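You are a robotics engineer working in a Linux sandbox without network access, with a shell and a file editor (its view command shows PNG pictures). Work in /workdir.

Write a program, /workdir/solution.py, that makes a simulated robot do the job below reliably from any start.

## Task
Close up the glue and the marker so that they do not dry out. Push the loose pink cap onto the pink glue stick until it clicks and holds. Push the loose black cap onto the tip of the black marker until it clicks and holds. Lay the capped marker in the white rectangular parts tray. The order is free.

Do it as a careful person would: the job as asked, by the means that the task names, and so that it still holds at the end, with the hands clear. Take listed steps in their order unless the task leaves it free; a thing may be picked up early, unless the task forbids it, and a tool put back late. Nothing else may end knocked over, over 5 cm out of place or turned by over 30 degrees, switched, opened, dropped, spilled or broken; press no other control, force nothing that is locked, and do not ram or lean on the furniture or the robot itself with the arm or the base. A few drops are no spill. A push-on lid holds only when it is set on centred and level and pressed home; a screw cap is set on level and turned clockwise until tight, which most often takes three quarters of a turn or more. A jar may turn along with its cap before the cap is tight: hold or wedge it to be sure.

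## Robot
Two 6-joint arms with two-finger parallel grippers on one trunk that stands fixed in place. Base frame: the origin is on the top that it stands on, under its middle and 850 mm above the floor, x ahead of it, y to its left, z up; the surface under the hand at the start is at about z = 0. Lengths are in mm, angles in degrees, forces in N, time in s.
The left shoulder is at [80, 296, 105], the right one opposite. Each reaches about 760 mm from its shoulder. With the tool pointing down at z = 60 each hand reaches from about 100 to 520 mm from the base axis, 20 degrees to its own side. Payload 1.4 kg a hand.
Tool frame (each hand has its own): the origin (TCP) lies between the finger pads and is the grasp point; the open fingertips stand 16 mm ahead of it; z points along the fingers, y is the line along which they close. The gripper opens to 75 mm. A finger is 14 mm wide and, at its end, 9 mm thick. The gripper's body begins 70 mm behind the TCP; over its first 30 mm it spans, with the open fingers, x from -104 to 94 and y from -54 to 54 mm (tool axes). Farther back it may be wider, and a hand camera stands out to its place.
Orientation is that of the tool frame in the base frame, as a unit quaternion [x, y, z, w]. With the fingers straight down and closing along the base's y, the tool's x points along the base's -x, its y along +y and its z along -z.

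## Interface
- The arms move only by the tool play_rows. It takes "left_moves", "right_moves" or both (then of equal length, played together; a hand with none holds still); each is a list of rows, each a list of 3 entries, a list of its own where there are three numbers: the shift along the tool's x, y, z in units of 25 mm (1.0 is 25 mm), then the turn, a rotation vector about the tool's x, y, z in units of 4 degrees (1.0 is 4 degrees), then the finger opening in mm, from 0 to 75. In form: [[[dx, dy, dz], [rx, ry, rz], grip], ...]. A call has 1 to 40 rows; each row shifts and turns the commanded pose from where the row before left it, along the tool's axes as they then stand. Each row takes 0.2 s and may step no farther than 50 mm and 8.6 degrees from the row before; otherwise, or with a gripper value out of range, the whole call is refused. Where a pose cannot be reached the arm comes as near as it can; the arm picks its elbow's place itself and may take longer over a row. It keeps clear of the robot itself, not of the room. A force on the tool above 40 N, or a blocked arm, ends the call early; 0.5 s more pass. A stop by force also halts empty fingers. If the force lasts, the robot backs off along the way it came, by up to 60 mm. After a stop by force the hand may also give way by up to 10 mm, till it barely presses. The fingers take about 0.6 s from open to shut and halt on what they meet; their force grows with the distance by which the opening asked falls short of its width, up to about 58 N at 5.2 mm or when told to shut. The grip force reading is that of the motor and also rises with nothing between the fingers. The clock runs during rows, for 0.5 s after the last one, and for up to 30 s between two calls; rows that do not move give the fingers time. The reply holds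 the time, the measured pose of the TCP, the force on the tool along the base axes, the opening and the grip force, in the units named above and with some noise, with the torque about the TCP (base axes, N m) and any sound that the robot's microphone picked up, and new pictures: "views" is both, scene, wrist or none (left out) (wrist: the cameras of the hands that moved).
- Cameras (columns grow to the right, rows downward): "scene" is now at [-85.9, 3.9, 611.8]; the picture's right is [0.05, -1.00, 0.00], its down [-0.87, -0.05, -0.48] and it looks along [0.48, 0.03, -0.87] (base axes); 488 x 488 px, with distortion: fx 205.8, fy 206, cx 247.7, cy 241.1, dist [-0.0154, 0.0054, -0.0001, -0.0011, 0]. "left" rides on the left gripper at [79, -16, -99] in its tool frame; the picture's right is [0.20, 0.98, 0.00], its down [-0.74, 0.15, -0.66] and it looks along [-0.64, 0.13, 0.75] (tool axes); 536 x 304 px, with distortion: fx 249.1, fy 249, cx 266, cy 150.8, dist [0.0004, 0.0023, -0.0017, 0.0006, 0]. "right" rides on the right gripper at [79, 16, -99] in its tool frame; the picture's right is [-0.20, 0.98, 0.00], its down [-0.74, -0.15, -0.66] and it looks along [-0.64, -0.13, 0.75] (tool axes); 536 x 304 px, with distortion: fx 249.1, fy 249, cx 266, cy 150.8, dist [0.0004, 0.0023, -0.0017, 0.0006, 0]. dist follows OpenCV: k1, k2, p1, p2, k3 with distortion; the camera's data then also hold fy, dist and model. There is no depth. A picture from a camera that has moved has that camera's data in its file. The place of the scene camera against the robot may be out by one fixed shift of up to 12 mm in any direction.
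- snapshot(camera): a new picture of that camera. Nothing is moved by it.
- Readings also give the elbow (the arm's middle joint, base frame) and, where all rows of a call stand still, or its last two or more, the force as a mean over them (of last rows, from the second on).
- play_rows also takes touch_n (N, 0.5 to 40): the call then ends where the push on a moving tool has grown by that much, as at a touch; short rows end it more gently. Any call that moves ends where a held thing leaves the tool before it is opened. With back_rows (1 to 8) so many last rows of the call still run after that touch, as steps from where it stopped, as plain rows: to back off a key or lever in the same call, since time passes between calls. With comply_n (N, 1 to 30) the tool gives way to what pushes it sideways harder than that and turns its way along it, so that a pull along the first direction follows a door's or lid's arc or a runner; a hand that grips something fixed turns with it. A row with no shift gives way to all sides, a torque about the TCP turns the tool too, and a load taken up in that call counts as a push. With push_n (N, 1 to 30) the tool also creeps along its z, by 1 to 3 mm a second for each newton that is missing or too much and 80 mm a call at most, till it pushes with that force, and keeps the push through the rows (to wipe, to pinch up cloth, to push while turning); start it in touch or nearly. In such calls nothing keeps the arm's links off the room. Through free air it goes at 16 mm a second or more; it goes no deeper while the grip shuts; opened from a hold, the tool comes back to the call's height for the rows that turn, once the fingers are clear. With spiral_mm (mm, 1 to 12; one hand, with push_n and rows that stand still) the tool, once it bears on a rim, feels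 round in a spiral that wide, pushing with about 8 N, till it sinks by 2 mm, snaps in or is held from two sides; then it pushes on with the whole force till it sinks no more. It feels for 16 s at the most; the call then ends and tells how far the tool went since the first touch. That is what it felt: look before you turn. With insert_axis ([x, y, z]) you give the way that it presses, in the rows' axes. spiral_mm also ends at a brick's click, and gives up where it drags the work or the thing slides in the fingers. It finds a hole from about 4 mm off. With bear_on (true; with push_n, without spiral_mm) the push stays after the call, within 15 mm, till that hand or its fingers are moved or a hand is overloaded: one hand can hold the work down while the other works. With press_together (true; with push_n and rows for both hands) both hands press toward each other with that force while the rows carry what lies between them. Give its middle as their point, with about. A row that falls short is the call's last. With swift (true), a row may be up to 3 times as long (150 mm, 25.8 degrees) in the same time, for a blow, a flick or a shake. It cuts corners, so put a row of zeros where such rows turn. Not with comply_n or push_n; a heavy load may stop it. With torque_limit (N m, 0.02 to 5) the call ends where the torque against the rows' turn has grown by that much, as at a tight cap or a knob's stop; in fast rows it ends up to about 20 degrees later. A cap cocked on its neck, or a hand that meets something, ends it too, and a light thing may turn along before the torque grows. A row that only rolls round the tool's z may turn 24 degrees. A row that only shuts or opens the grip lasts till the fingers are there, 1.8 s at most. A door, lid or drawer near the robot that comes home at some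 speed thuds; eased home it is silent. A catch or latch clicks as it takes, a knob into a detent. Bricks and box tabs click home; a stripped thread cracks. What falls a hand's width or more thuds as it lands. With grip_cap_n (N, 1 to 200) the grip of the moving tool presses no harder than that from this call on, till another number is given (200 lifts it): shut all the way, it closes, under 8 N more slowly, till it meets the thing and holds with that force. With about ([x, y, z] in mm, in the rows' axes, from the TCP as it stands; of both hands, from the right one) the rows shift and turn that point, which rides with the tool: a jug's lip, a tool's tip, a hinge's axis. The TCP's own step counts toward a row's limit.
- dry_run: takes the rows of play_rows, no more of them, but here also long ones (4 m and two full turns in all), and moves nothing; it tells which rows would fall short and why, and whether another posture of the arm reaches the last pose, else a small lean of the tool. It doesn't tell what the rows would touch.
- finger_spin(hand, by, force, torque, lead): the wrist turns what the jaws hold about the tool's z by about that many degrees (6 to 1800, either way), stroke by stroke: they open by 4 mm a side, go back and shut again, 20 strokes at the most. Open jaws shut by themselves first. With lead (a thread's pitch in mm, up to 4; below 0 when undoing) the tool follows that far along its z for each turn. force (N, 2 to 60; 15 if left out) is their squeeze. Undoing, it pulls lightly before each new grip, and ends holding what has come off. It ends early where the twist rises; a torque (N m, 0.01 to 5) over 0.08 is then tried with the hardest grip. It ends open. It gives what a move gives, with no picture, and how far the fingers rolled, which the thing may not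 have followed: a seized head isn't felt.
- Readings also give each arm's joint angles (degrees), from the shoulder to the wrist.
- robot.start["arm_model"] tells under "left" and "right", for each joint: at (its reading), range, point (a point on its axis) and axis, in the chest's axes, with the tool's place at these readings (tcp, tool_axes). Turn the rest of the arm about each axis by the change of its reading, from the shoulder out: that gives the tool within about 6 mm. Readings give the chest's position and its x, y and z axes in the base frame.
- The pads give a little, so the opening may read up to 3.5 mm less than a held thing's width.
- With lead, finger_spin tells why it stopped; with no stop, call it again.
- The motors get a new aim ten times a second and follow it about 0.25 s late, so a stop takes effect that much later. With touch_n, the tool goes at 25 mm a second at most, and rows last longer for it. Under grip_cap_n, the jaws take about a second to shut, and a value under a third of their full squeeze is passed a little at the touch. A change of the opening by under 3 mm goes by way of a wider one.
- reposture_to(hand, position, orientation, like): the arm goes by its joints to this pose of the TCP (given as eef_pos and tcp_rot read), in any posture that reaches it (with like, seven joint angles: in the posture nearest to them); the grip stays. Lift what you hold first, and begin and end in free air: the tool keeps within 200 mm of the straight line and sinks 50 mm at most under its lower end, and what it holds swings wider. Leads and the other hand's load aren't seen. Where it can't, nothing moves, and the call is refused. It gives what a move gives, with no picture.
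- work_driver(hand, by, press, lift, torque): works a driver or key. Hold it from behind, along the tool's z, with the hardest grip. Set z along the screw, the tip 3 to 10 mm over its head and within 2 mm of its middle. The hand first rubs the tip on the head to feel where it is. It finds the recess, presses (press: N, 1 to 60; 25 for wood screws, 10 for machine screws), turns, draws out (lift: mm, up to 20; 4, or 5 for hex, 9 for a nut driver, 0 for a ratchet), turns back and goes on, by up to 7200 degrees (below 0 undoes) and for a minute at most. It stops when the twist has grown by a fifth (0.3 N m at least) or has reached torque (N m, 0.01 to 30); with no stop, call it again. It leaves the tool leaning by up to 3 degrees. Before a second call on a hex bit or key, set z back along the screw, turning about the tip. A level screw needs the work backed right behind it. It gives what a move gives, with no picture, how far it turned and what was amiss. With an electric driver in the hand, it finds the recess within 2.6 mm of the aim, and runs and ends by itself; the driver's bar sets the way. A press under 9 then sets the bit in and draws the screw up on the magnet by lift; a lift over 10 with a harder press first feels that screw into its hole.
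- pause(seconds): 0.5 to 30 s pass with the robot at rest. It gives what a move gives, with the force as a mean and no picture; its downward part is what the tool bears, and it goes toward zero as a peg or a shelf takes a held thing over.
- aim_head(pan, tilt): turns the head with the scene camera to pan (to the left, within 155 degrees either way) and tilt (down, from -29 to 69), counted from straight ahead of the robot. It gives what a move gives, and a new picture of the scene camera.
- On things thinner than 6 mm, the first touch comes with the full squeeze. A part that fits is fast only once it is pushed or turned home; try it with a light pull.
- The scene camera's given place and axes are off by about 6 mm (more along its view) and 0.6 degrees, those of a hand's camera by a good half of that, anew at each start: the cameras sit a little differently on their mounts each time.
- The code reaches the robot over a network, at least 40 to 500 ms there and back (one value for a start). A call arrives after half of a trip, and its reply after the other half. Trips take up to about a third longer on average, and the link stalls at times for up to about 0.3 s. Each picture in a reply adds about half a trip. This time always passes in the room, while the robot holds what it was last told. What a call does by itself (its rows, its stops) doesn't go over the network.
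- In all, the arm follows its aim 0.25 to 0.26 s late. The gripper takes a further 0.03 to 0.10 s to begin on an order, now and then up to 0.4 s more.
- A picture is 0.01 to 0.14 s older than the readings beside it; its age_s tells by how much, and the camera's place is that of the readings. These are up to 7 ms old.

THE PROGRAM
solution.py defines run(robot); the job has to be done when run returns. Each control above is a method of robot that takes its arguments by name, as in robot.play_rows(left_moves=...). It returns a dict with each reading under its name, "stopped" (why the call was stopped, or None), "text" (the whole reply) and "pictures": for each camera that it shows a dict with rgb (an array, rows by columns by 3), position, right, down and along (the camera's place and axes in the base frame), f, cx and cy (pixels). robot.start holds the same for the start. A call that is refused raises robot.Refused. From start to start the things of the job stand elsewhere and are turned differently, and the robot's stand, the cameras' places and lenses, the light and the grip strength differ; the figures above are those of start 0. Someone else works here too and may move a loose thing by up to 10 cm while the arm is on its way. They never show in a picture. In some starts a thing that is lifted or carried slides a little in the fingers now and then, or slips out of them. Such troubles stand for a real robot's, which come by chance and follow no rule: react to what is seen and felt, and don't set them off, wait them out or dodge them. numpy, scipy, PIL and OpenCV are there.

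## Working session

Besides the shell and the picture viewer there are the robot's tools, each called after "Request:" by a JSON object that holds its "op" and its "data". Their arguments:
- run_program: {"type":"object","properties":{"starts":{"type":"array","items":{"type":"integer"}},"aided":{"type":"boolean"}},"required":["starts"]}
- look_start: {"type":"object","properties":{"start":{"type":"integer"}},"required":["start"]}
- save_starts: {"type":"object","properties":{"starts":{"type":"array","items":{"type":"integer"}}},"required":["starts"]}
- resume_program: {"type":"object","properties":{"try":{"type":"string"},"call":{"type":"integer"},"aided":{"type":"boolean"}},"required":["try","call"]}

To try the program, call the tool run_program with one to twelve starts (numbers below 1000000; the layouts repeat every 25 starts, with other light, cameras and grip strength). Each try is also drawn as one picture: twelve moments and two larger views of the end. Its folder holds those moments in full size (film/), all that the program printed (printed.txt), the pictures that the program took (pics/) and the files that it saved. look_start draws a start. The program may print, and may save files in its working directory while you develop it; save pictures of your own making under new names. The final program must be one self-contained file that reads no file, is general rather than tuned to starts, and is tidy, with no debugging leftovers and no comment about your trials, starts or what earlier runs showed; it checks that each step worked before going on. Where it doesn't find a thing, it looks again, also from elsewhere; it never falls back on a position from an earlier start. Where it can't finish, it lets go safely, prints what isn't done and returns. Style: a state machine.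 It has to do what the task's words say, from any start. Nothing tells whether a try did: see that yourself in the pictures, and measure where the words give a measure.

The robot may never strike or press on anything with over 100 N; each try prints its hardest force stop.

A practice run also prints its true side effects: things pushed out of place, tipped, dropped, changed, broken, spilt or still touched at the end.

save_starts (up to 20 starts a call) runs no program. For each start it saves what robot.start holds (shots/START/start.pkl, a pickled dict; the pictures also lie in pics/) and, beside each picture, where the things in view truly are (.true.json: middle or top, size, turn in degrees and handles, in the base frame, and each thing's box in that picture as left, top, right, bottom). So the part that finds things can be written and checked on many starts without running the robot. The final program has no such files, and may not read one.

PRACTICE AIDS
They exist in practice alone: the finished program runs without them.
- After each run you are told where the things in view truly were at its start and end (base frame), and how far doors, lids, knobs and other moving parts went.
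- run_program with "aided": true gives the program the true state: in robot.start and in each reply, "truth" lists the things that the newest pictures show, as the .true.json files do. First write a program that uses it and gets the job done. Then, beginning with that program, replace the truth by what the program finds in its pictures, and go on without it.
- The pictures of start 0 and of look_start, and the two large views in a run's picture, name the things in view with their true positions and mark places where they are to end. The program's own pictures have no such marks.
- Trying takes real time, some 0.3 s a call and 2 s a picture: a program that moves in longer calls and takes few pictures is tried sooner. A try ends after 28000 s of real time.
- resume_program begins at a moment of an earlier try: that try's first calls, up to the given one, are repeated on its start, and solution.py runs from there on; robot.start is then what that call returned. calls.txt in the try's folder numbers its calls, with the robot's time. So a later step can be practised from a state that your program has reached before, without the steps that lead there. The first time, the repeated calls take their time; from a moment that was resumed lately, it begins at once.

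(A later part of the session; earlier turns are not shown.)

```bash
cd /workdir; cat src/80_job.py
```

```text
# ---------------------------------------------------------------- the job

State = enum.Enum("State", "PREPARE SURVEY CHOOSE EXAMINE PICK SET_DOWN MEET SLIDE_ON PRESS "
                           "HAND_OVER LAY RECOVER GIVE_UP DONE")
MOST_RECOVERIES = 24  # for each of the two closures


class Job:
    """The state machine. Each state is the method of its name, which returns the next state."""

    def __init__(self, robot):
        self.skills = Skills(robot)
        self.things, self.planner = self.skills.things, self.skills.planner
        self.closures = [MARKER_CLOSURE, GLUE_CLOSURE]  # those not given up
        self.closed = []  # those that clicked and held
        self.laid = False  # whether a hand's camera saw the marker lie in the tray
        self.examined = {}  # the caps on the table of which it is known how they stand or lie
        self.inspected = False  # whether nothing was handled since the last survey
        self.recoveries = self.attempts = 0  # attempts: at capping, since the last pick
        self.closure = self.shape = self.hand = self.pose = self.taker = None  # the work in hand

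    def run(self):
        state = State.PREPARE
        while state is not State.DONE:
            try:
                state = getattr(self, state.name.lower())()
            except (Setback, self.skills.rig.robot.Refused, ValueError) as why:
                print(f"{state.name}: {why}")
                self.planner.note_failure()
                state = State.RECOVER
            if state is State.RECOVER:
                self.recoveries += 1
                if self.recoveries > MOST_RECOVERIES:
                    state = State.GIVE_UP

    def prepare(self):
        self.skills.calibrate()
        return State.SURVEY

    def survey(self):
        shapes = [TRAY]
        for closure in (MARKER_CLOSURE, GLUE_CLOSURE):
            shapes += [closure.closed] if closure in self.closed else closure[:2]
        shapes = [s for s in shapes if s not in self.things or not self.things[s].hand]
        self.skills.survey(shapes)
        for cap in (MARKER_CAP, GLUE_CAP):
            known, found = self.examined.pop(cap, None), self.things.get(cap)
            if known and found and norm(found.middle - known.middle) < 25:
                self.examined[cap] = self.things[cap] = known
            elif found and found.upright and not self.recoveries:
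                self.examined[cap] = found
        if GLUE in self.things and self.things[GLUE].upright and not self.things[GLUE].hand:
            self.planner.homes[CLOSED_GLUE] = self.things[GLUE].point(0)
        self.inspected = True
        return State.CHOOSE

    def _within_walls(self):
        pose = inverse(self.things[TRAY].pose) @ self.things[CLOSED_MARKER].pose
        return Tray.spare(Thing(CLOSED_MARKER, pose)) > -2

    def _free(self, first="left"):
        return [hand for hand in (first, OTHER[first]) if not self.planner.load(hand)]

    def _tray_hand(self):
        return "left" if self.things[TRAY].middle[1] > 0 else "right"

    def _finished(self, closure):
        thing = self.things.get(closure.closed)
        if not thing or thing.hand:
            return False
        if closure is GLUE_CLOSURE:
            return thing.upright
        tray = self.things.get(TRAY)
        return tray and (tray.distance(thing.middle) < 5 if self.laid else self._within_walls())

    def choose(self):
        """Take the next step on the first unfinished closure, with nothing else in the hands."""
        closure = self.closure = next(itertools.filterfalse(self._finished, self.closures), None)
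        for hand in HANDS:
            load = self.planner.load(hand)
            if load and not (closure and load.shape in closure[:3]):
                self.hand, self.taker = hand, None
                return State.SET_DOWN
        if not closure:
            return State.DONE if self.inspected else State.RECOVER
        shapes = [closure.closed] if closure in self.closed else closure[:2]
        for shape in [*shapes, TRAY] if CLOSED_MARKER in shapes else shapes:
            if shape not in self.things:
                return self._clear_view(shape)
        if closure not in self.closed:
            return self._gather()
        thing = self.things[closure.closed]
        if thing.hand:
            self.hand, self.taker = thing.hand, None
            return State.LAY if closure is MARKER_CLOSURE else State.SET_DOWN
        if closure is GLUE_CLOSURE:
            return self._fetch([thing], self._free())
        self.laid = False
        return self._fetch([thing], self._free(self._tray_hand()))

    def _clear_view(self, shape):
        """With a thing not found, empty the hands, so that both can go out of the way."""
        for hand in HANDS:
            if self.planner.load(hand):
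                self.hand = self.taker = hand
                return State.SET_DOWN
        self.recoveries += 3
        raise Setback(f"the {shape.name} is nowhere to be seen")

    def _gather(self):
        """Get the cap in hand, and its body too, unless that is a glue stick that stands."""
        body, cap = self.things[self.closure.body], self.things[self.closure.cap]
        if not cap.hand and cap.shape not in self.examined:
            return State.EXAMINE
        if not cap.hand and not cap.upright:
            return self._fetch([cap], self._free("right"))
        for load in (cap, body):
            if load.hand and misgrip(load) > 6:
                self.hand = self.taker = load.hand
                return State.SET_DOWN
        if body.shape is GLUE and body.upright and not body.hand:
            if cap.hand:
                return State.MEET
            hands = list(filter(self.planner.reaches_stick, self._free("right")))
            return self._fetch([cap], hands) if hands else self._relocate(body, "right")
        parts = [thing for thing in (body, cap) if not thing.hand]
        return self._fetch(parts, self._free()) if parts else State.MEET

    def _fetch(self, things, hands):
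        """Share the things out among these hands. One that is awkward is first set elsewhere."""
        options = []
        for order in itertools.permutations(hands, len(things)):
            options.append([(self.planner.grasp(thing, hand), thing, hand)
                            for thing, hand in zip(things, order)])
            if min(plan.margin for plan, _, _ in options[-1]) > ENOUGH:
                return self._begin_pick(*options[-1][0])
        _, thing, taker = min(options[0], key=lambda entry: entry[0].margin)
        others = [entry for option in options for entry in option if entry[1] is not thing]
        return self._relocate(thing, taker, others)

    def _relocate(self, thing, taker, others=()):
        """Take up a thing anyhow, to set it down for the taker. Failing that, clear the way."""
        free = self._free()
        plan, hand = max(((self.planner.grasp(thing, hand, usable=False), hand) for hand in free),
                         key=lambda entry: entry[0].margin)
        others = [entry for entry in others
                  if entry[0].margin > ENOUGH and thing.distance(entry[1].middle) < 130]
        if plan.margin > ENOUGH or (plan.margin > 0 and not others):
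            return self._begin_pick(plan, thing, hand, taker)
        if others:
            return self._begin_pick(*others[0])
        if len(free) == 1:
            self.hand = self.taker = OTHER[free[0]]
            return State.SET_DOWN
        raise Setback(f"no hand can grasp the {thing.shape.name}")

    def _begin_pick(self, plan, thing, hand, taker=None):
        self.pose, self.shape, self.hand, self.taker = plan.pose, thing.shape, hand, taker
        return State.PICK

    def examine(self):
        cap = self.closure.cap
        if self.skills.examine(cap):
            self.examined[cap] = self.things[cap]
            return State.CHOOSE
        if len(self._free()) < 2:
            return self._clear_view(cap)
        self.skills.misses.append(self.things.pop(cap))
        raise Setback(f"the {cap.name} cannot be seen from close by")

    def pick(self):
        self.inspected, self.attempts = False, 0
        self.examined.pop(self.shape, None)
        self.skills.pick(self.shape, self.hand, self.pose)
        return State.SET_DOWN if self.taker else State.CHOOSE

    def set_down(self):
        load = self.planner.load(self.hand)
        plan = self.planner.setting(self.hand, self.taker)
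        if plan.margin < 0:
            raise Setback(f"there is no place for the {load.shape.name}")
        self.skills.set_down(self.hand, plan.pose)
        return State.RECOVER

    def meet(self):
        """With no room to meet, or after two attempts, a load is set down to be taken anew."""
        cap, body = self.things[self.closure.cap], self.things[self.closure.body]
        self.inspected, self.attempts = False, self.attempts + 1
        plan = self.planner.meeting(self.closure)
        if plan.margin > ENOUGH and self.attempts <= 2:
            self.skills.meet(self.closure, plan.pose)
            return State.SLIDE_ON
        awkward = body.hand and misgrip(body) > (0 if plan.margin > ENOUGH else misgrip(cap))
        self.hand = self.taker = (body if awkward else cap).hand
        return State.SET_DOWN

    def slide_on(self):
        self.skills.slide_on(self.closure)
        return State.PRESS

    def press(self):
        self.skills.press_home(self.closure)
        return State.HAND_OVER

    def hand_over(self):
        self.closed.append(self.closure)
        self.skills.hand_over(self.closure)
        return State.CHOOSE

    def lay(self):
        self.inspected = False
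        self.taker = self._tray_hand()
        plan = self.planner.laying(self.hand)
        if plan.margin < ENOUGH:
            return State.SET_DOWN
        self.skills.lay_in_tray(self.hand, plan.pose)
        self.laid = self._within_walls()
        return State.CHOOSE

    def recover(self):
        for hand in sorted(HANDS, key=lambda hand: hand not in self.skills.ways_out):
            self.skills.check_load(hand)
            if not self.planner.load(hand):
                self.skills.rig.grip[hand] = max(self.skills.rig.grip[hand], 40)
            with contextlib.suppress(Blocked):
                self.skills.park(hand)
        calibrated = all(mount is not None for mount in self.skills.rig.mounts.values())
        return State.SURVEY if calibrated else State.PREPARE

    def give_up(self):
        """Say what is left undone, and go on: to set down what the hands hold, and to the rest."""
        if not self.closures:
            print("Not done: the hands could not be emptied and parked.")
            return State.DONE
        closure = self.closure if self.closure in self.closures else self.closures[0]
        self.closures.remove(closure)
        self.recoveries = 0
        if closure not in self.closed:
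            print(f"Not done: the {closure.cap.name} is not on the {closure.body.name}.")
        if closure is MARKER_CLOSURE:
            print("Not done: the capped marker was not seen to lie in the tray.")
        elif closure in self.closed:
            print("Not done: the capped glue stick was not seen to stand on the table.")
        return State.RECOVER


def run(robot):
    Job(robot).run()
```

```bash
cd /workdir; cat src/65_plan.py
```

```text
# ---------------------------------------------------------------- planning

RANDOM = np.random.default_rng(0)
ENOUGH = 0.3  # the least margin of a plan that is carried out
SLACK = 22.0  # how much wider than a thing the fingers open
BERTH = 8.0  # the extra room that is left round the glue stick, which topples easily

# Where a hand waits: out of the way, and with a load where that would fall on bare table.
PARK = {hand: frame(attitude(10 * SIDE[hand], 35), (220, 330 * SIDE[hand], 190)) for hand in HANDS}
HOLD = {"left": frame(attitude(20, 3), (255, 375, 90)),
        "right": frame(attitude(40, 25), (195, -140, 170))}

# Poses on the way to a grasp, in the frame of the tool at the grasp.
NEAR, BACK, LOOK = offset((0, 0, -35)), offset((0, 0, -70)), offset((35, 0, -110))

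# Where along its axis a thing is gripped, and the slant (least, best, most) that its working end
# then has: the angle from the fingers' direction toward the hand's camera.
Grip = collections.namedtuple("Grip", "station sense slants")
GRIPS = {GLUE_CAP: Grip(25, -1, (18, 27, 44)), MARKER_CAP: Grip(25, -1, (18, 30, 70)),
         MARKER: Grip(76, 1, (62, 84, 104)), CLOSED_MARKER: Grip(64, 1, (-180, 105, 180)),
         GLUE: Grip(42, 1, (84, 95, 115)), CLOSED_GLUE: Grip(91, -1, (18, 27, 44))}
STANDABLE = (-50, 60)  # the slants with which a thing can be stood on its working end

# A cap, its body and the two as one. Along the body, the cap's mouth passes the neck's end at
# gate, if it is no more than play off centre, and is home at seat.
Closure = collections.namedtuple("Closure", "cap body closed gate seat play")
GLUE_CLOSURE = Closure(GLUE_CAP, GLUE, CLOSED_GLUE, 87.6, 66.5, 1.2)
MARKER_CLOSURE = Closure(MARKER_CAP, MARKER, CLOSED_MARKER, 108.2, 93.0, 0.8)
STAND_OFF = 44.0  # between a cap's mouth and its body's tip, before they have been measured

Plan = collections.namedtuple("Plan", "margin pose")


def search(rate, *spans, count=900, rounds=5):
    """The best-rated point within the spans and its rating, by sampling ever closer round it."""
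    low, high = np.transpose(spans)
    points = RANDOM.uniform(low, high, (count, len(spans)))
    for step in range(rounds):
        merit = rate(*points.T)
        best = points[np.argsort(-merit)[:8]]
        scatter = RANDOM.normal(size=(min(count // 3, 400), len(spans))) * (high - low) / 10
        points = np.vstack([best, best[RANDOM.integers(8, size=len(scatter))]
                            + scatter * 0.6 ** step]).clip(low, high)
    return merit.max(), best[:1].T


def slant(thing, tool):
    end = GRIPS[thing.shape].sense * thing.axis
    return np.degrees(np.arctan2(dot(end, tool[..., :3, 0]), dot(end, tool[..., :3, 2])))


def misgrip(load):
    """By how many degrees a load's slant lies beyond what is usable; below 0 if it is within."""
    least, _, most = GRIPS[load.shape].slants
    return np.abs(slant(load, np.eye(4)) - (least + most) / 2) - (most - least) / 2


class Planner:
    """Chooses poses and ways that leave the arms ample room among the things as last seen."""

    def __init__(self, rig, things, clutter):
        self.rig, self.things, self.clutter = rig, things, clutter
        self.goals = {}  # where each hand was last sent
        self.failures = {hand: [] for hand in HANDS}
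        self.homes = {}  # where the things that have a place of their own are set down

    def note_failure(self):
        """Have later plans shun the poses to which the hands were last sent."""
        while self.goals:
            hand, goal = self.goals.popitem()
            self.failures[hand].append(goal)

    def load(self, hand):
        return next((thing for thing in self.things.values() if thing.hand == hand), None)

    def on_table(self):
        return [thing for thing in self.things.values() if not thing.hand]

    def rest(self, hand):
        return (HOLD if self.load(hand) else PARK)[hand]

    def _load_points(self, hand):
        load = self.load(hand)
        return load.surface() if load else np.zeros((0, 3))

    def arm(self, hand, pose):
        """The spine of an arm, and points on its hand and load, with its tool at pose."""
        chain, opening = self.rig.chains[hand], self.rig.grip[hand] or self.rig.opening(hand)
        points = np.vstack([hand_points(hand, opening), self._load_points(hand)])
        return chain.spine(chain.solve(pose)[0][0]), carry(pose, points)

    def _obstacles(self, skip=None, arms=()):
        """Points on all that is about, but for one shape; arms holds pairs of hand and pose."""
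        parts = [STAND, self.clutter.points()]
        for thing in self.on_table():
            if thing.shape is not skip:
                parts.append(thing.surface())
                if thing.shape in (GLUE, CLOSED_GLUE):
                    parts.append((thing.surface()[:, None] + BERTH * SPHERE[::5]).reshape(-1, 3))
        for spine, points in itertools.starmap(self.arm, arms):
            parts += [points, (spine[:, None] + LINK * SPHERE).reshape(-1, 3)]
        return np.vstack(parts)

    def _work_space(self, hand, opening, extra, skip=None, alone=True):
        """For work near the table; alone, with the other arm at rest."""
        points = np.vstack([hand_points(hand, opening), extra])
        low = (points[:, 2] > -12) | (np.arange(len(points)) >= len(points) - len(extra))
        arms = [(OTHER[hand], self.rest(OTHER[hand]))] if alone else []
        obstacles = self._obstacles(skip, arms)
        return Space(self.rig.chains[hand], points, low, obstacles, self.failures[hand])

    def route(self, hand, goal):
        """The poses of a way to goal, bent round what is in between; None if there is none."""
        rig, chain, other, self.goals[hand] = self.rig, self.rig.chains[hand], OTHER[hand], goal
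        as_seen = rig.tool(hand) @ inverse(rig.true_tool(hand)) @ rig.true_tool(other)
        obstacles = self._obstacles(arms=[(other, rig.tool(other)), (other, as_seen)])
        own = self.arm(hand, np.eye(4))[1]
        space = Space(chain, own, np.zeros(len(own), bool), obstacles)
        ends = chain.solve([rig.command[hand], goal])[0]
        share = np.sin(np.linspace(0, np.pi / 2, 26))[:, None] ** 2
        first, last = space.clearance(ends)
        wanted = np.minimum(first + 200 * share, last + 200 * (1 - share)).clip(None, 38)[:, 0]
        least = min(6, first - 2)

        def way(*bends, share=share):
            bend = np.sin(np.pi * share).clip(0) ** 0.8 * np.transpose(bends)[:, None]
            return (ends[0] + share * (ends[1] - ends[0]) + bend).clip(*(chain.range + (1, -1)).T)

        def gaps(*bends):
            return space.clearance(way(*bends).reshape(-1, 6)).reshape(-1, len(share))

        def rate(*bends):
            room = gaps(*bends)
            lack = (wanted - room).clip(0) + 10 * (room < least)
            heights = chain.pose(way(*bends).reshape(-1, 6))[:, 2, 3].reshape(lack.shape)
            rise = (heights.max(1) - heights[:, [0, -1]].max(1)) * bool(self.load(hand))
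            return -lack.max(1) - lack.mean(1) - norm(np.transpose(bends)) / 8 - rise / 12

        bends = np.zeros((6, 1))
        if rate(*bends) < -6:
            bends = max((rate(*bends)[0], bends), search(rate, *[(-35, 35)] * 6, count=90),
                        key=lambda found: found[0])[1]
        if gaps(*bends).min() < least:
            return None
        count = int((np.abs(ends[1] - ends[0]) + 2 * np.abs(bends[:, 0])).max() / 3.5) + 2
        poses = chain.pose(way(*bends, share=np.linspace(0, 1, count)[:, None])[0])
        return [*poses[1:-1], goal]

    def _grasping(self, shape, hand, usable=True):
        """A function that gives the grasps of a thing at some yaws and pitches, with margins.

        A usable grasp is one to work with or, where a lying thing offers none, one to stand it
        up with. Any other only has to let the thing be laid down: it may slide along and lean.
        """
        station, _, (least, best, most) = GRIPS[shape]
        sight_line = np.outer(np.linspace(0.3, 1, 6), self.rig.mounts[hand][:3, 3])
        space = self._work_space(hand, 2 * shape.radius + SLACK, sight_line, skip=shape)

        def grasps(thing, yaw, pitch, slide=0.0, lean=0.0):
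            if thing.upright:
                rot, depth = attitude(yaw, pitch), 8
                place = thing.middle * (1, 1, 0) + station * Z
            else:
                yaw = bearing(thing.axis) + 180 * (yaw > 0)
                rot = about(thing.axis, lean) @ attitude(yaw, pitch)
                raised = (shape.radius + SLACK / 2 + 3) * np.abs(rot[..., 2, 1])
                depth = (19 - pitch / 18 - shape.radius + raised) / np.cos(np.radians(pitch))
                middle = shape.barrel / 2
                place = thing.point(station if usable else middle + slide * (middle - 10))
            poses = frame(rot, place - times(depth, rot[..., 2]))
            found = slant(thing, poses)
            if not usable:
                fits, cost = True, np.abs(pitch - (28 if thing.upright else 5)) / 150
                cost += slide ** 2 / 8 + np.abs(lean) / 60
            elif most < STANDABLE[1] and not thing.upright:
                spare = np.minimum(found - STANDABLE[0], STANDABLE[1] - found)
                fits, cost = spare > 0, (5 - spare).clip(0) / 50
            else:
                fits, cost = (least < found) & (found < most), np.abs(found - best) / 150
            margin = np.where(fits, 1.0, -9.0)
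            return space.narrow(margin, poses, poses @ NEAR, poses @ LOOK) - cost, poses
        return grasps

    def grasp(self, thing, hand, usable=True):
        grasps = self._grasping(thing.shape, hand, usable)
        spans = [(-180, 180), (-32, 46)] + [(-1, 1), (-18, 18)] * (not usable)
        margin, best = search(lambda *p: grasps(thing, *p)[0], *spans, count=450 * len(spans))
        return Plan(margin, grasps(thing, *best)[1][0])

    def viewing(self, hand, point, outward, reach):
        """A tool pose at which the hand's camera faces a point from a side and a distance."""
        eye = self.rig.mounts[hand][:3, 3]
        aim = eye - reach * unit(eye)
        space = self._work_space(hand, 75, np.outer(np.linspace(0.3, 1, 6), eye))

        def viewings(yaw, pitch, lean):
            poses = pinned(attitude(yaw, pitch, lean), aim, point)
            rays = unit(carry(poses, eye) - point)
            tips = carry(poses, space.points)[..., 2].min(1)
            margins = [rays @ outward / 0.3 - 1.4, rays[:, 2] / 0.2 - 1.5, tips / 12 - 1]
            margin = space.narrow(np.min(margins, axis=0).clip(None, 1), poses, poses @ BACK)
            return margin - np.abs(lean) / 300, poses

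        margin, best = search(lambda *p: viewings(*p)[0], (-180, 180), (-20, 40), (-30, 30),
                              count=2000)
        return Plan(margin, viewings(*best)[1][0])

    def setting(self, hand, taker=None):
        """A tool pose that sets the hand's load on the table, where the taker can grasp it.

        The load is stood up if that can be done, or else laid down. It may be let go at an
        incline from which it sinks onto its foot or its side.
        """
        load = self.load(hand)
        shape = load.shape
        space = self._work_space(hand, 2 * shape.radius + SLACK, load.surface())
        grasps = taker and self._grasping(shape, taker)
        steady = 0.62 * np.degrees(np.arctan(2 * shape.radius / shape.length))
        home, leash = (self.homes[shape], 100) if shape in self.homes else ((290, 40, 0), 1200)

        def settings(upright, x, y, yaw, incline, *grasp):
            place = times(x, X) + times(y, Y)
            if upright:
                tilt = incline * steady / 45
                thing = Thing(shape, frame(about(Z, yaw), place))
                lift = shape.radius * np.abs(np.sin(np.radians(tilt)))
                released = Thing(shape, thing.pose @ frame(about(Y, tilt), times(lift, Z)))
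            else:
                thing = lying(shape, place + shape.radius * Z, yaw)
                lift = shape.length / 2 * np.abs(np.sin(np.radians(incline)))
                released = lying(shape, thing.middle + times(lift, Z), yaw, incline)
            poses = released.pose @ inverse(load.pose)
            sunk = (-carry(poses, space.points[space.low])[..., 2].min(1)).clip(0)
            poses = shifted(poses, times(sunk, Z))
            taken = taker and not (upright and shape is GLUE)
            margin = grasps(thing, *grasp)[0] if taken else np.ones(len(x))
            margin = space.narrow(margin, poses, poses @ NEAR, poses @ LOOK)
            crowding = (140 - nearest(space.tree, place[:, None], 140)) / 150
            cost = crowding + norm(place - home) / leash + (incline / 85) ** 2
            return margin - cost, poses, cost

        for upright in (False,) if shape in (MARKER, CLOSED_MARKER) else (True, False):
            _, best = search(lambda *p: settings(upright, *p)[0], (150, 420), (-250, 260),
                             (-180, 180), (-45, 45), (-180, 180), (-32, 46), count=8000)
            merit, poses, cost = settings(upright, *best)
            if merit + cost > 1.5 * ENOUGH:
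                break
        return Plan((merit + cost)[0], poses[0])

    def laying(self, hand):
        """A tool pose that holds the hand's load just over the floor of the tray."""
        load, tray = self.load(hand), self.things[TRAY]
        radius, half = load.shape.radius, load.shape.length / 2
        space = self._work_space(hand, 2 * radius + SLACK / 2, np.zeros((0, 3)))

        def layings(x, y, yaw, incline, roll, drop):
            height = Tray.FLOOR + radius + drop + half * np.abs(np.sin(np.radians(incline)))
            thing = lying(load.shape, np.column_stack([x, y, height]), yaw, incline)
            poses = tray.pose @ thing.pose @ frame(about(Z, roll), 0 * Z) @ inverse(load.pose)
            spare = Tray.spare(thing)
            tips = carry(poses, space.points[space.low])[..., 2].min(1) - Tray.FLOOR
            margin = np.minimum(spare / 10, tips + 0.5).clip(None, 1)
            margin = space.narrow(margin, poses, poses @ NEAR, poses @ LOOK)
            return margin - (height - Tray.FLOOR - radius) / 60, poses

        margin, best = search(lambda *p: layings(*p)[0], (-5, 5), (-15, 15), (-180, 180),
                              (-20, 20), (-40, 40), (3, 14), count=6000, rounds=7)
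        return Plan(margin, layings(*best)[1][0])

    def reaches_stick(self, hand):
        """Whether a hand could put the pink cap on the stick where that stands."""
        mouth = about(Y, 30) @ Z
        cap = Thing(GLUE_CAP, axis_frame(-mouth, 8 * Z + GRIPS[GLUE_CAP].station * mouth, Y), hand)
        planner = Planner(self.rig, {**self.things, GLUE_CAP: cap}, self.clutter)
        return planner.meeting(GLUE_CLOSURE, count=5000, rounds=5).margin > ENOUGH

    def meeting(self, closure, count=20000, rounds=9):
        """Tool poses at which the cap stands off the tip of its body, seen by both cameras.

        A body that is held comes to meet the cap. One that stands is watched by the free hand.
        """
        cap, body = self.things[closure.cap], self.things[closure.body]
        hand, other, tip = cap.hand, OTHER[cap.hand], body.shape.length
        openings = {hand: 2 * cap.shape.radius, other: 2 * body.shape.radius if body.hand else 75}
        pair = Pair(self.rig, openings)
        spaces = {
            hand: self._work_space(hand, openings[hand] + SLACK, cap.surface(), body.shape, False),
            other: self._work_space(other, openings[other], self._load_points(other), None, False)}
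        eye, least_gap = self.rig.mounts[other][:3, 3], AMPLE_GAP * (0.5 if body.hand else 1.3)

        def held(x, y, z, yaw, incline, roll):
            poses = (lying(body.shape, np.column_stack([x, y, z]), yaw, incline).pose
                     @ frame(about(Z, roll), 0 * Z))
            under = carry(poses, [tip / 2 * Z, (tip + STAND_OFF) * Z]) * (1, 1, 0) + 50 * Z
            crowding = (170 - nearest(spaces[other].tree, under[:, :, None], 170).mean(1)) / 350
            return poses, poses @ inverse(body.pose), z / 800 + crowding

        def standing(yaw, pitch, lean, reach, dip):
            rot = attitude(yaw, pitch, lean)
            aim = eye - times(reach, about(Y, dip) @ unit(eye))
            return body.pose, frame(rot, body.point(tip) - dot(rot, aim[:, None])), reach / 500

        def meetings(roll, *where):
            place, other_poses, cost = (held if body.hand else standing)(*where)
            far, seated = ({other: other_poses,
                            hand: place @ frame(about(Z, roll), height * Z) @ inverse(cap.pose)}
                           for height in (tip + STAND_OFF, closure.seat))
            target = np.broadcast_to(carry(place, closure.seat * Z), (len(roll), 3))
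            axis = np.broadcast_to(place[..., :3, 2], target.shape)
            margin = np.minimum(spaces[other].reach(other_poses), 1)
            margin = np.minimum(margin, spaces[hand].reach(far[hand], seated[hand]))

            def some(poses, i):
                return {side: poses[side][i] for side in HANDS}

            narrowed(margin, lambda i: pair.sight(some(seated, i), target[i], axis[i]))
            narrowed(margin, lambda i: pair.clearance(some(far, i)) / AMPLE_GAP - 0.4)
            narrowed(margin, lambda i: pair.clearance(some(seated, i)) / least_gap)
            margin = spaces[other].narrow(margin, other_poses)
            margin = spaces[hand].narrow(margin, far[hand], seated[hand])
            return margin - cost, far, cost

        spans = ([(220, 420), (-130, 220), (70, 200), (-180, 180), (-40, 50), (-100, 100)]
                 if body.hand else [(-130, 130), (10, 48), (-25, 25), (160, 300), (-12, 12)])
        _, best = search(lambda *p: meetings(*p)[0], (-180, 180), *spans,
                         count=count, rounds=rounds)
        merit, far, cost = meetings(*best)
        return Plan((merit + cost)[0], {side: far[side][0] for side in HANDS})
```

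```bash
cd /workdir; cat src/70_skills.py
```

```text
# ---------------------------------------------------------------- skills

OVER_BARE_TABLE = {hand: frame(attitude(-55 * SIDE[hand], 8), (276, 221 * SIDE[hand], 160))
                   for hand in HANDS}
ASIDE = {hand: frame(attitude(70 * SIDE[hand], 40), (130, 500 * SIDE[hand], 240)) for hand in HANDS}
PEERING = {hand: frame(attitude(-40 * SIDE[hand], 18), (230, 160 * SIDE[hand], 195))
           for hand in HANDS}

# The cameras that search the table, in turn, and where the hands go for it.
LOOKOUTS = ((["scene"], {}), (["scene"], PARK), (["scene"], ASIDE), (["scene", *HANDS], PEERING))
SURE = 0.6  # the merit of a find that ends the search
HOLLOW = {MARKER_CAP: 1.6, GLUE_CAP: 1.1}  # the hollowness between a closed and an open end

# How a cap is pressed, in turn: the force (N), and its tilt across and about the fingers' line.
PRESSINGS = [*itertools.product((5, 9, 13, 18), [0], [0]),
             *itertools.product([18], (0, 3, -3), (-4, -8, -4, 0, 4, 8, 4, 0))]


class Skills:
    """What the hands can do with the things. Each skill checks itself and raises Setback."""

    def __init__(self, robot):
        self.rig = Rig(robot)
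        self.things = {}
        self.planner = Planner(self.rig, self.things, Clutter())
        self.ways_out = {}  # for a hand at work, the pose to which it can back off
        self.misses = []  # look-alikes, and finds that a hand's camera did not bear out
        self.last_places = {}  # where each thing was last seen from close by, or held

    # -- seeing

    def calibrate(self):
        """Find each hand camera's place on its tool from pictures of its fingers."""
        rig, views = self.rig, {hand: [] for hand in HANDS}
        for opening in (75.0, 25.0):
            rig.grip.update(dict.fromkeys(HANDS, opening))
            rig.play({hand: line(rig.command[hand], OVER_BARE_TABLE[hand]) for hand in HANDS})
            for hand in HANDS:
                views[hand].append(rig.view(hand))
        rig.grip.update(dict.fromkeys(HANDS, 75.0))
        rig.play({hand: line(rig.command[hand], PARK[hand]) for hand in HANDS})
        for hand in HANDS:
            mount, support = calibrate_mount(views[hand])
            if support < 0.4:
                raise Setback(f"the {hand} camera does not see its fingers")
            rig.mounts[hand] = mount

    def _sight(self, camera):
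        view = self.rig.view(camera)
        hidden = view.covered(STAND, 18)
        for hand in HANDS:
            spine, points = self.planner.arm(hand, self.rig.tool(hand))
            if hand != camera:
                hidden |= view.covered(spine, LINK + 15) | view.covered(spine[5:7], ELBOW)
            hidden |= view.covered(points, 8 if hand == camera else 14)
        return Sight(view, hidden)

    def _candidates(self, sight, shape):
        """Rated places of a thing in a picture, and its last place: likely, if that is hidden."""
        known, found = self.things.get(shape), []
        if known:
            hidden = sight.shows(sight.view.project(known.surface())).mean() < 0.7
            found.append((SURE + 0.1 if hidden else 0.4, known))
        for merit, thing in sight.find(shape):
            if merit > 0.15:
                merit += 0.15 * (thing.upright != (shape in (MARKER, CLOSED_MARKER)))
                merit += 0.1 * bool(known and known.matches(thing))
                merit -= 0.15 * sum(map(thing.matches, self.misses))
                strayed = norm(thing.middle - self.last_places.get(shape, thing.middle))
                found.append((merit - np.interp(strayed, (200, 550), (0, 0.35)), thing))
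        return found

    def _settle(self, candidates, shapes):
        """Give each shape its likeliest place that no other has. Returns their merits."""
        merits = {}
        for shape in shapes:
            self.things.pop(shape, None)
        for merit, thing in sorted(candidates, key=lambda entry: -entry[0]):
            if merit > 0.35 and thing.shape not in self.things and not self._taken(thing):
                self.things[thing.shape], merits[thing.shape] = thing, merit
        return merits

    def _taken(self, thing):
        return any(other.distance(thing.surface()).min() < -3 or other.distance(thing.middle) < 8
                   for other in self.planner.on_table() if TRAY not in (other.shape, thing.shape))

    def survey(self, shapes):
        """Find things from the head. While one is in doubt, move the arms and look again."""
        candidates = []
        for cameras, poses in LOOKOUTS:
            for hand, pose in poses.items():
                if poses is PEERING or not self.planner.load(hand):
                    with contextlib.suppress(Blocked):
                        self.travel(hand, pose)
            for camera in cameras:
                sight = self._sight(camera)
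                for shape in shapes:
                    candidates += self._candidates(sight, shape)
                merits = self._settle(candidates, shapes)
                unsure = [shape for shape in shapes if merits.get(shape, 0) < SURE]
                if camera == "scene":
                    self.planner.clutter.update(sight, self.planner.on_table())
            if not unsure:
                break
        if not self.misses and not unsure:
            self.misses += 3 * [thing for _, thing in candidates
                                if thing.shape is not TRAY and not self._taken(thing)]

    def measure(self, hands, shapes, doubt):
        """Fit things to new pictures of these hands' cameras."""
        things = [self.things[shape] for shape in shapes]
        others = [thing for thing in self.planner.on_table() if thing not in things]
        fit = best_fit(list(map(self.rig.view, hands)), things, doubt, self.rig.errors, others)
        for i, thing in enumerate(things):
            if not any(fit.sees(hand, i) for hand in hands):
                if not thing.hand:
                    self.misses.append(self.things.pop(thing.shape))
                raise Setback(f"the {thing.shape.name} is not where it was expected")
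        self.rig.errors.update(fit.errors)
        self.things.update(zip(shapes, fit.things))
        self.last_places.update((thing.shape, thing.middle) for thing in fit.placed)
        return fit

    # -- moving

    def check_load(self, hand):
        load = self.planner.load(hand)
        if load:
            self.last_places[load.shape] = self.rig.tool(hand)[:3, 3] * (1, 1, 0)
            if abs(self.rig.opening(hand) - 2 * load.shape.radius) > 5:
                del self.things[load.shape]
                raise Setback(f"the {load.shape.name} is not in the {hand} hand")

    def travel(self, hand, goal):
        if np.allclose(self.rig.command[hand], goal):
            return
        route = self.planner.route(hand, goal)
        if route is None:
            raise Blocked(f"the {hand} hand has no free way")
        self.rig.errors[hand] = np.zeros(6)
        self.rig.move(hand, *route)
        self.check_load(hand)

    def back_off(self, hand):
        if hand in self.ways_out:
            self.rig.move(hand, *self.ways_out.pop(hand), step=20)

    def park(self, hand):
        self.back_off(hand)
        self.travel(hand, self.planner.rest(hand))

    def approach(self, hand, pose, shapes):
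        """Bring the tool by sight to a pose that was planned for the first of these things."""
        rig, shape = self.rig, shapes[0]
        relative = inverse(self.things[shape].pose) @ pose
        self.park(OTHER[hand])
        self.travel(hand, pose @ LOOK)
        self.measure([hand], shapes, 30)
        self.ways_out[hand] = [rig.command[hand]]
        if rig.steer(hand, self.things[shape].pose @ relative @ NEAR, 2, 25) > HELD_BACK:
            raise Setback(f"something is in the way to the {shape.name}")
        self.measure([hand], shapes, 7)
        self.ways_out[hand].insert(0, rig.command[hand])
        rig.steer(hand, self.things[shape].pose @ relative)
        return relative

    def _watch(self, point, outward, reach):
        """Bring an empty hand's camera to face a point. Returns that hand, or None."""
        free = [hand for hand in HANDS if not self.planner.load(hand)]
        plans = {hand: self.planner.viewing(hand, point, outward, reach) for hand in free}
        hand = max(plans, key=lambda hand: plans[hand].margin)
        if plans[hand].margin < ENOUGH:
            return None
        self.rig.grip[hand] = 75.0
        self.park(OTHER[hand])
        self.back_off(hand)
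        self.travel(hand, plans[hand].pose @ BACK)
        self.ways_out[hand] = [self.rig.command[hand]]
        return hand

    def examine(self, shape):
        """See from close by how a cap stands or lies, and which of its ends is open.

        Returns False if no empty hand gets near it.
        """
        place = self.things[shape].middle * (1, 1, 0)
        hand = self._watch(place, Z, 185)
        if not hand:
            return False
        self.things[shape] = find_posture(self.rig.view(hand), shape, place)
        cap, = self.measure([hand], [shape], 30).things
        hollow = {}
        for height, outward in ((shape.length, cap.axis), (0.0, -cap.axis))[:2 - cap.upright]:
            hand = self._watch(cap.point(height), outward, 175)
            if hand:
                self.measure([hand], [shape], 30)
                self.rig.steer(hand, self.rig.command[hand] @ inverse(BACK), within=3, step=25)
                hollow[height] = self.measure([hand], [shape], 8).hollowness(height)
        if not any(hollow.values()):
            raise Setback(f"no end of the {shape.name} can be seen")
        if (hollow.get(shape.length) or HOLLOW[shape]) > (hollow.get(0.0) or HOLLOW[shape]):
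            self.things[shape] = self.things[shape].flipped()
        return True

    def pick(self, shape, hand, pose):
        rig = self.rig
        rig.grip[hand] = 2 * shape.radius + SLACK
        relative = self.approach(hand, shifted(pose, 4 * Z), [shape])
        for _ in range(3):
            thing, = self.measure([hand], [shape], 4).placed
            if norm((thing.pose @ relative - rig.true_tool(hand))[:3, 3]) < 2.5:
                break
            rig.steer(hand, thing.pose @ relative)
        rig.lower(hand, 4)
        if abs(pose[2, 1]) > 0.08:  # a leaning hand gets deeper once its lower finger has come in
            rig.set_grip(hand, 2 * shape.radius + 7)
            rig.lower(hand, 4)
        held = Thing(shape, inverse(rig.true_tool(hand)) @ thing.pose)
        rig.set_grip(hand, 0)
        pose = axis_frame(unit(across(held.axis, Y)), across(held.point(0), Y), -Z)
        self.things[shape] = Thing(shape, pose, hand)
        self.check_load(hand)
        self.back_off(hand)
        self.check_load(hand)
        self.measure([hand], [shape], 6)

    def let_go(self, hand, slack=SLACK):
        """Open the fingers on a load that rests on something, and back off."""
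        load = self.planner.load(hand)
        self.things[load.shape] = Thing(load.shape, self.rig.true_tool(hand) @ load.pose)
        self.rig.set_grip(hand, 2 * load.shape.radius + slack)
        self.back_off(hand)

    def lay_in_tray(self, hand, pose):
        self.approach(hand, shifted(pose, 4 * Z), [TRAY, CLOSED_MARKER])
        self.rig.lower(hand, 4)
        self.let_go(hand, SLACK / 2)
        marker = self.things[CLOSED_MARKER]
        middle = marker.middle * (1, 1, 0) + (Tray.FLOOR + marker.shape.radius) * Z
        self.things[CLOSED_MARKER] = lying(CLOSED_MARKER, middle, bearing(marker.axis))
        self.rig.set_grip(hand, 75)
        self.measure([hand], [CLOSED_MARKER, TRAY], 15)

    def set_down(self, hand, pose):
        """Lower the load to the table at a tool pose, and let go."""
        self.park(OTHER[hand])
        self.travel(hand, pose @ NEAR)
        self.ways_out[hand] = [pose @ NEAR, pose @ LOOK]
        self.rig.steer(hand, shifted(pose, 22 * Z), within=2)
        self.rig.move(hand, shifted(self.rig.command[hand], -8 * Z))
        self.rig.lower(hand, 38)
        self.let_go(hand)

    # -- capping

    def _cap_pose(self, closure, height):
        """The tool pose at which the cap is in line with its body, its mouth at this height."""
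        cap, body = (self.placed(shape) for shape in closure[:2])
        tool = self.rig.true_tool(self.things[closure.cap].hand)
        return shifted(swung(tool, turn_between(cap.axis, body.axis), cap.point(0)),
                       body.point(height) - cap.point(0))

    def placed(self, shape):
        thing = self.things[shape]
        return Thing(shape, self.rig.true_tool(thing.hand) @ thing.pose) if thing.hand else thing

    def _mouth(self, closure):
        """The height of the cap's mouth along its body, its shift off the axis and its tilt."""
        cap, body = (self.placed(shape) for shape in closure[:2])
        shift = cap.point(0) - body.point(0)
        return shift @ body.axis, across(shift, body.axis), angle_between(cap.axis, body.axis)

    def _gauge(self, closure, doubt=4):
        """Measure cap and body with both cameras. Returns how many of these four views are good."""
        for hand in HANDS:
            self.check_load(hand)
        fit = self.measure(HANDS, closure[:2], doubt)
        return sum(fit.sees(hand, i) for hand in HANDS for i in (0, 1))

    def _gauged_mouth(self, closure):
        if self._gauge(closure) < 4 and self._gauge(closure, 12) < 3:
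            raise Setback(f"the {closure.cap.name} is not seen from both sides")
        return self._mouth(closure)

    def meet(self, closure, poses):
        """Bring the hands to their poses, and the cap nearer till both cameras see both things."""
        rig, hand, tip = self.rig, self.things[closure.cap].hand, closure.body.length
        if not self.things[closure.body].hand:
            rig.grip[OTHER[hand]] = 75.0
        self.park("left")
        for side in ("right", "left"):
            self.travel(side, poses[side])
        self.ways_out[hand], doubt = [poses[hand]], 45
        for gap in (26, 16, 12, 8, 8, 8, 8):
            views = self._gauge(closure, doubt)
            if views == 4:
                return
            if views == 3:
                doubt = 20
            elif doubt > 20:
                rig.errors.update({side: np.zeros(6) for side in HANDS})
            rig.steer(hand, self._cap_pose(closure, tip + gap), step=8)
        raise Setback(f"the {closure.cap.name} is not seen from both sides")

    def _check_room(self, closure):
        """Make sure that the hands will not touch, as they do once a load has slid too far."""
        rig, hand = self.rig, self.things[closure.cap].hand
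        poses = {hand: self._cap_pose(closure, closure.seat),
                 OTHER[hand]: rig.true_tool(OTHER[hand])}
        pair = Pair(rig, {side: rig.opening(side) for side in HANDS})
        if pair.clearance({side: pose[None] for side, pose in poses.items()}) < 6:
            raise Setback("the hands are in each other's way")

    def _line_up(self, closure, aim, play):
        """Steer the cap by sight till it is in line with its body, its mouth at a height."""
        for _ in range(5):
            self._check_room(closure)
            self.rig.steer(self.things[closure.cap].hand, self._cap_pose(closure, aim), 0.7, 6)
            height, off, tilt = self._gauged_mouth(closure)
            if abs(height - aim) < 3 and norm(off) < play and tilt < 3 + play:
                return
        if abs(height - aim) > 4 or norm(off) > 2 * play:
            raise Setback(f"the {closure.cap.name} does not line up")

    def _nudge(self, closure, height, lead):
        hand = self.things[closure.cap].hand
        self.rig.move(hand, self.rig.aimed(hand, shifted(self._cap_pose(closure, height), lead)))

    def _creep(self, closure, aim, lead=0 * Z):
        """Slide the cap, led off the axis by a shift, in short steps to a height or to a jam."""
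        asked = self._mouth(closure)[0]
        for _ in range(20):
            height, off, _ = self._mouth(closure)
            if height < aim + 1 or height > asked + 4.5:
                break
            step = 0 if norm(off - lead) > closure.play and 1 < height - closure.gate < 3 else 2
            self._nudge(closure, height - step, lead)
            asked -= step
        return self._gauged_mouth(closure)[0]

    def slide_on(self, closure):
        """Bring the cap in line with its body and slide it on, nearly to its seat.

        A cap that catches on the neck's end is drawn back, and led a little against its drift next
        time. On a body that is held, and so cannot topple, it is first edged toward the middle.
        """
        hand, tip, past = self.things[closure.cap].hand, closure.body.length, closure.gate - 2.5
        self.ways_out[hand] = [self.rig.aimed(hand, self._cap_pose(closure, tip + STAND_OFF))]
        self.rig.clicked, drifts = False, [0 * Z, 0 * Z]
        self._line_up(closure, tip + 14, 3.0)
        for _ in range(5):
            self._line_up(closure, tip + 6, 1.5)
            if self._creep(closure, closure.gate + 4) > closure.gate + 7.5:
                break
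            lead = -np.mean(drifts, axis=0)
            height = self._creep(closure, closure.gate - 6, lead)
            drifts.append(self._mouth(closure)[1] - lead)
            for _ in range(4 * bool(self.things[closure.body].hand)):
                if height > past:
                    self._nudge(closure, height - 0.5, -0.4 * self._mouth(closure)[1])
                    height = self._gauged_mouth(closure)[0]
            if height <= past:
                short = self._creep(closure, closure.seat + 4) - closure.seat
                if self.rig.clicked or (short < 9 and self._mouth(closure)[2] < 7):
                    return
        raise Setback(f"the {closure.cap.name} does not go on")

    def _ease(self, goals, rows=5):
        self.rig.play({hand: [between(self.rig.command[hand], goal, (i + 1) / rows)
                              for i in range(rows)] for hand, goal in goals.items()})

    def press_home(self, closure):
        """Press ever harder, then rock the cap too, till it clicks. See that it stays home."""
        rig, cap, body = self.rig, self.things[closure.cap], self.things[closure.body]
        seated = {cap.hand: rig.aimed(cap.hand, self._cap_pose(closure, closure.seat))}
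        pushes = {cap.hand: (cap.point(0), -cap.axis)}
        if body.hand:
            seated[body.hand] = rig.command[body.hand]
            pushes[body.hand] = (body.point(closure.seat), body.axis)

        def push(force, sway, nod):
            rot = about(np.cross(Y, cap.axis), sway) @ about(Y, nod)
            poses = {**seated, cap.hand: seated[cap.hand] @ pinned(rot, cap.point(0), cap.point(0))}
            self._ease({hand: rig.chains[hand].braced(poses[hand], point, force * way)
                        for hand, (point, way) in pushes.items()})
            for hand in pushes:
                self.check_load(hand)

        for force, *tilt in PRESSINGS:
            if not rig.clicked:
                push(force, *tilt)
            if rig.clicked:
                break
        push(1, *tilt)
        if self._gauged_mouth(closure)[0] > closure.seat + 4 or not rig.clicked:
            raise Setback(f"the {closure.cap.name} does not click and hold")

    def hand_over(self, closure):
        """Leave the capped thing where it stands or in one hand, and draw the hands apart."""
        cap, body = self.things.pop(closure.cap), self.things.pop(closure.body)
        closed, giver = Thing(closure.closed, body.pose, body.hand), cap.hand
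        if body.hand and closure is GLUE_CLOSURE:
            closed = Thing(closure.closed, cap.pose @ offset(-closure.seat * Z), cap.hand)
            giver = body.hand
        self.things[closure.closed] = closed
        self.rig.set_grip(giver, 2 * closure.body.radius + SLACK)
        self.back_off(cap.hand)
        self.park(giver)
```

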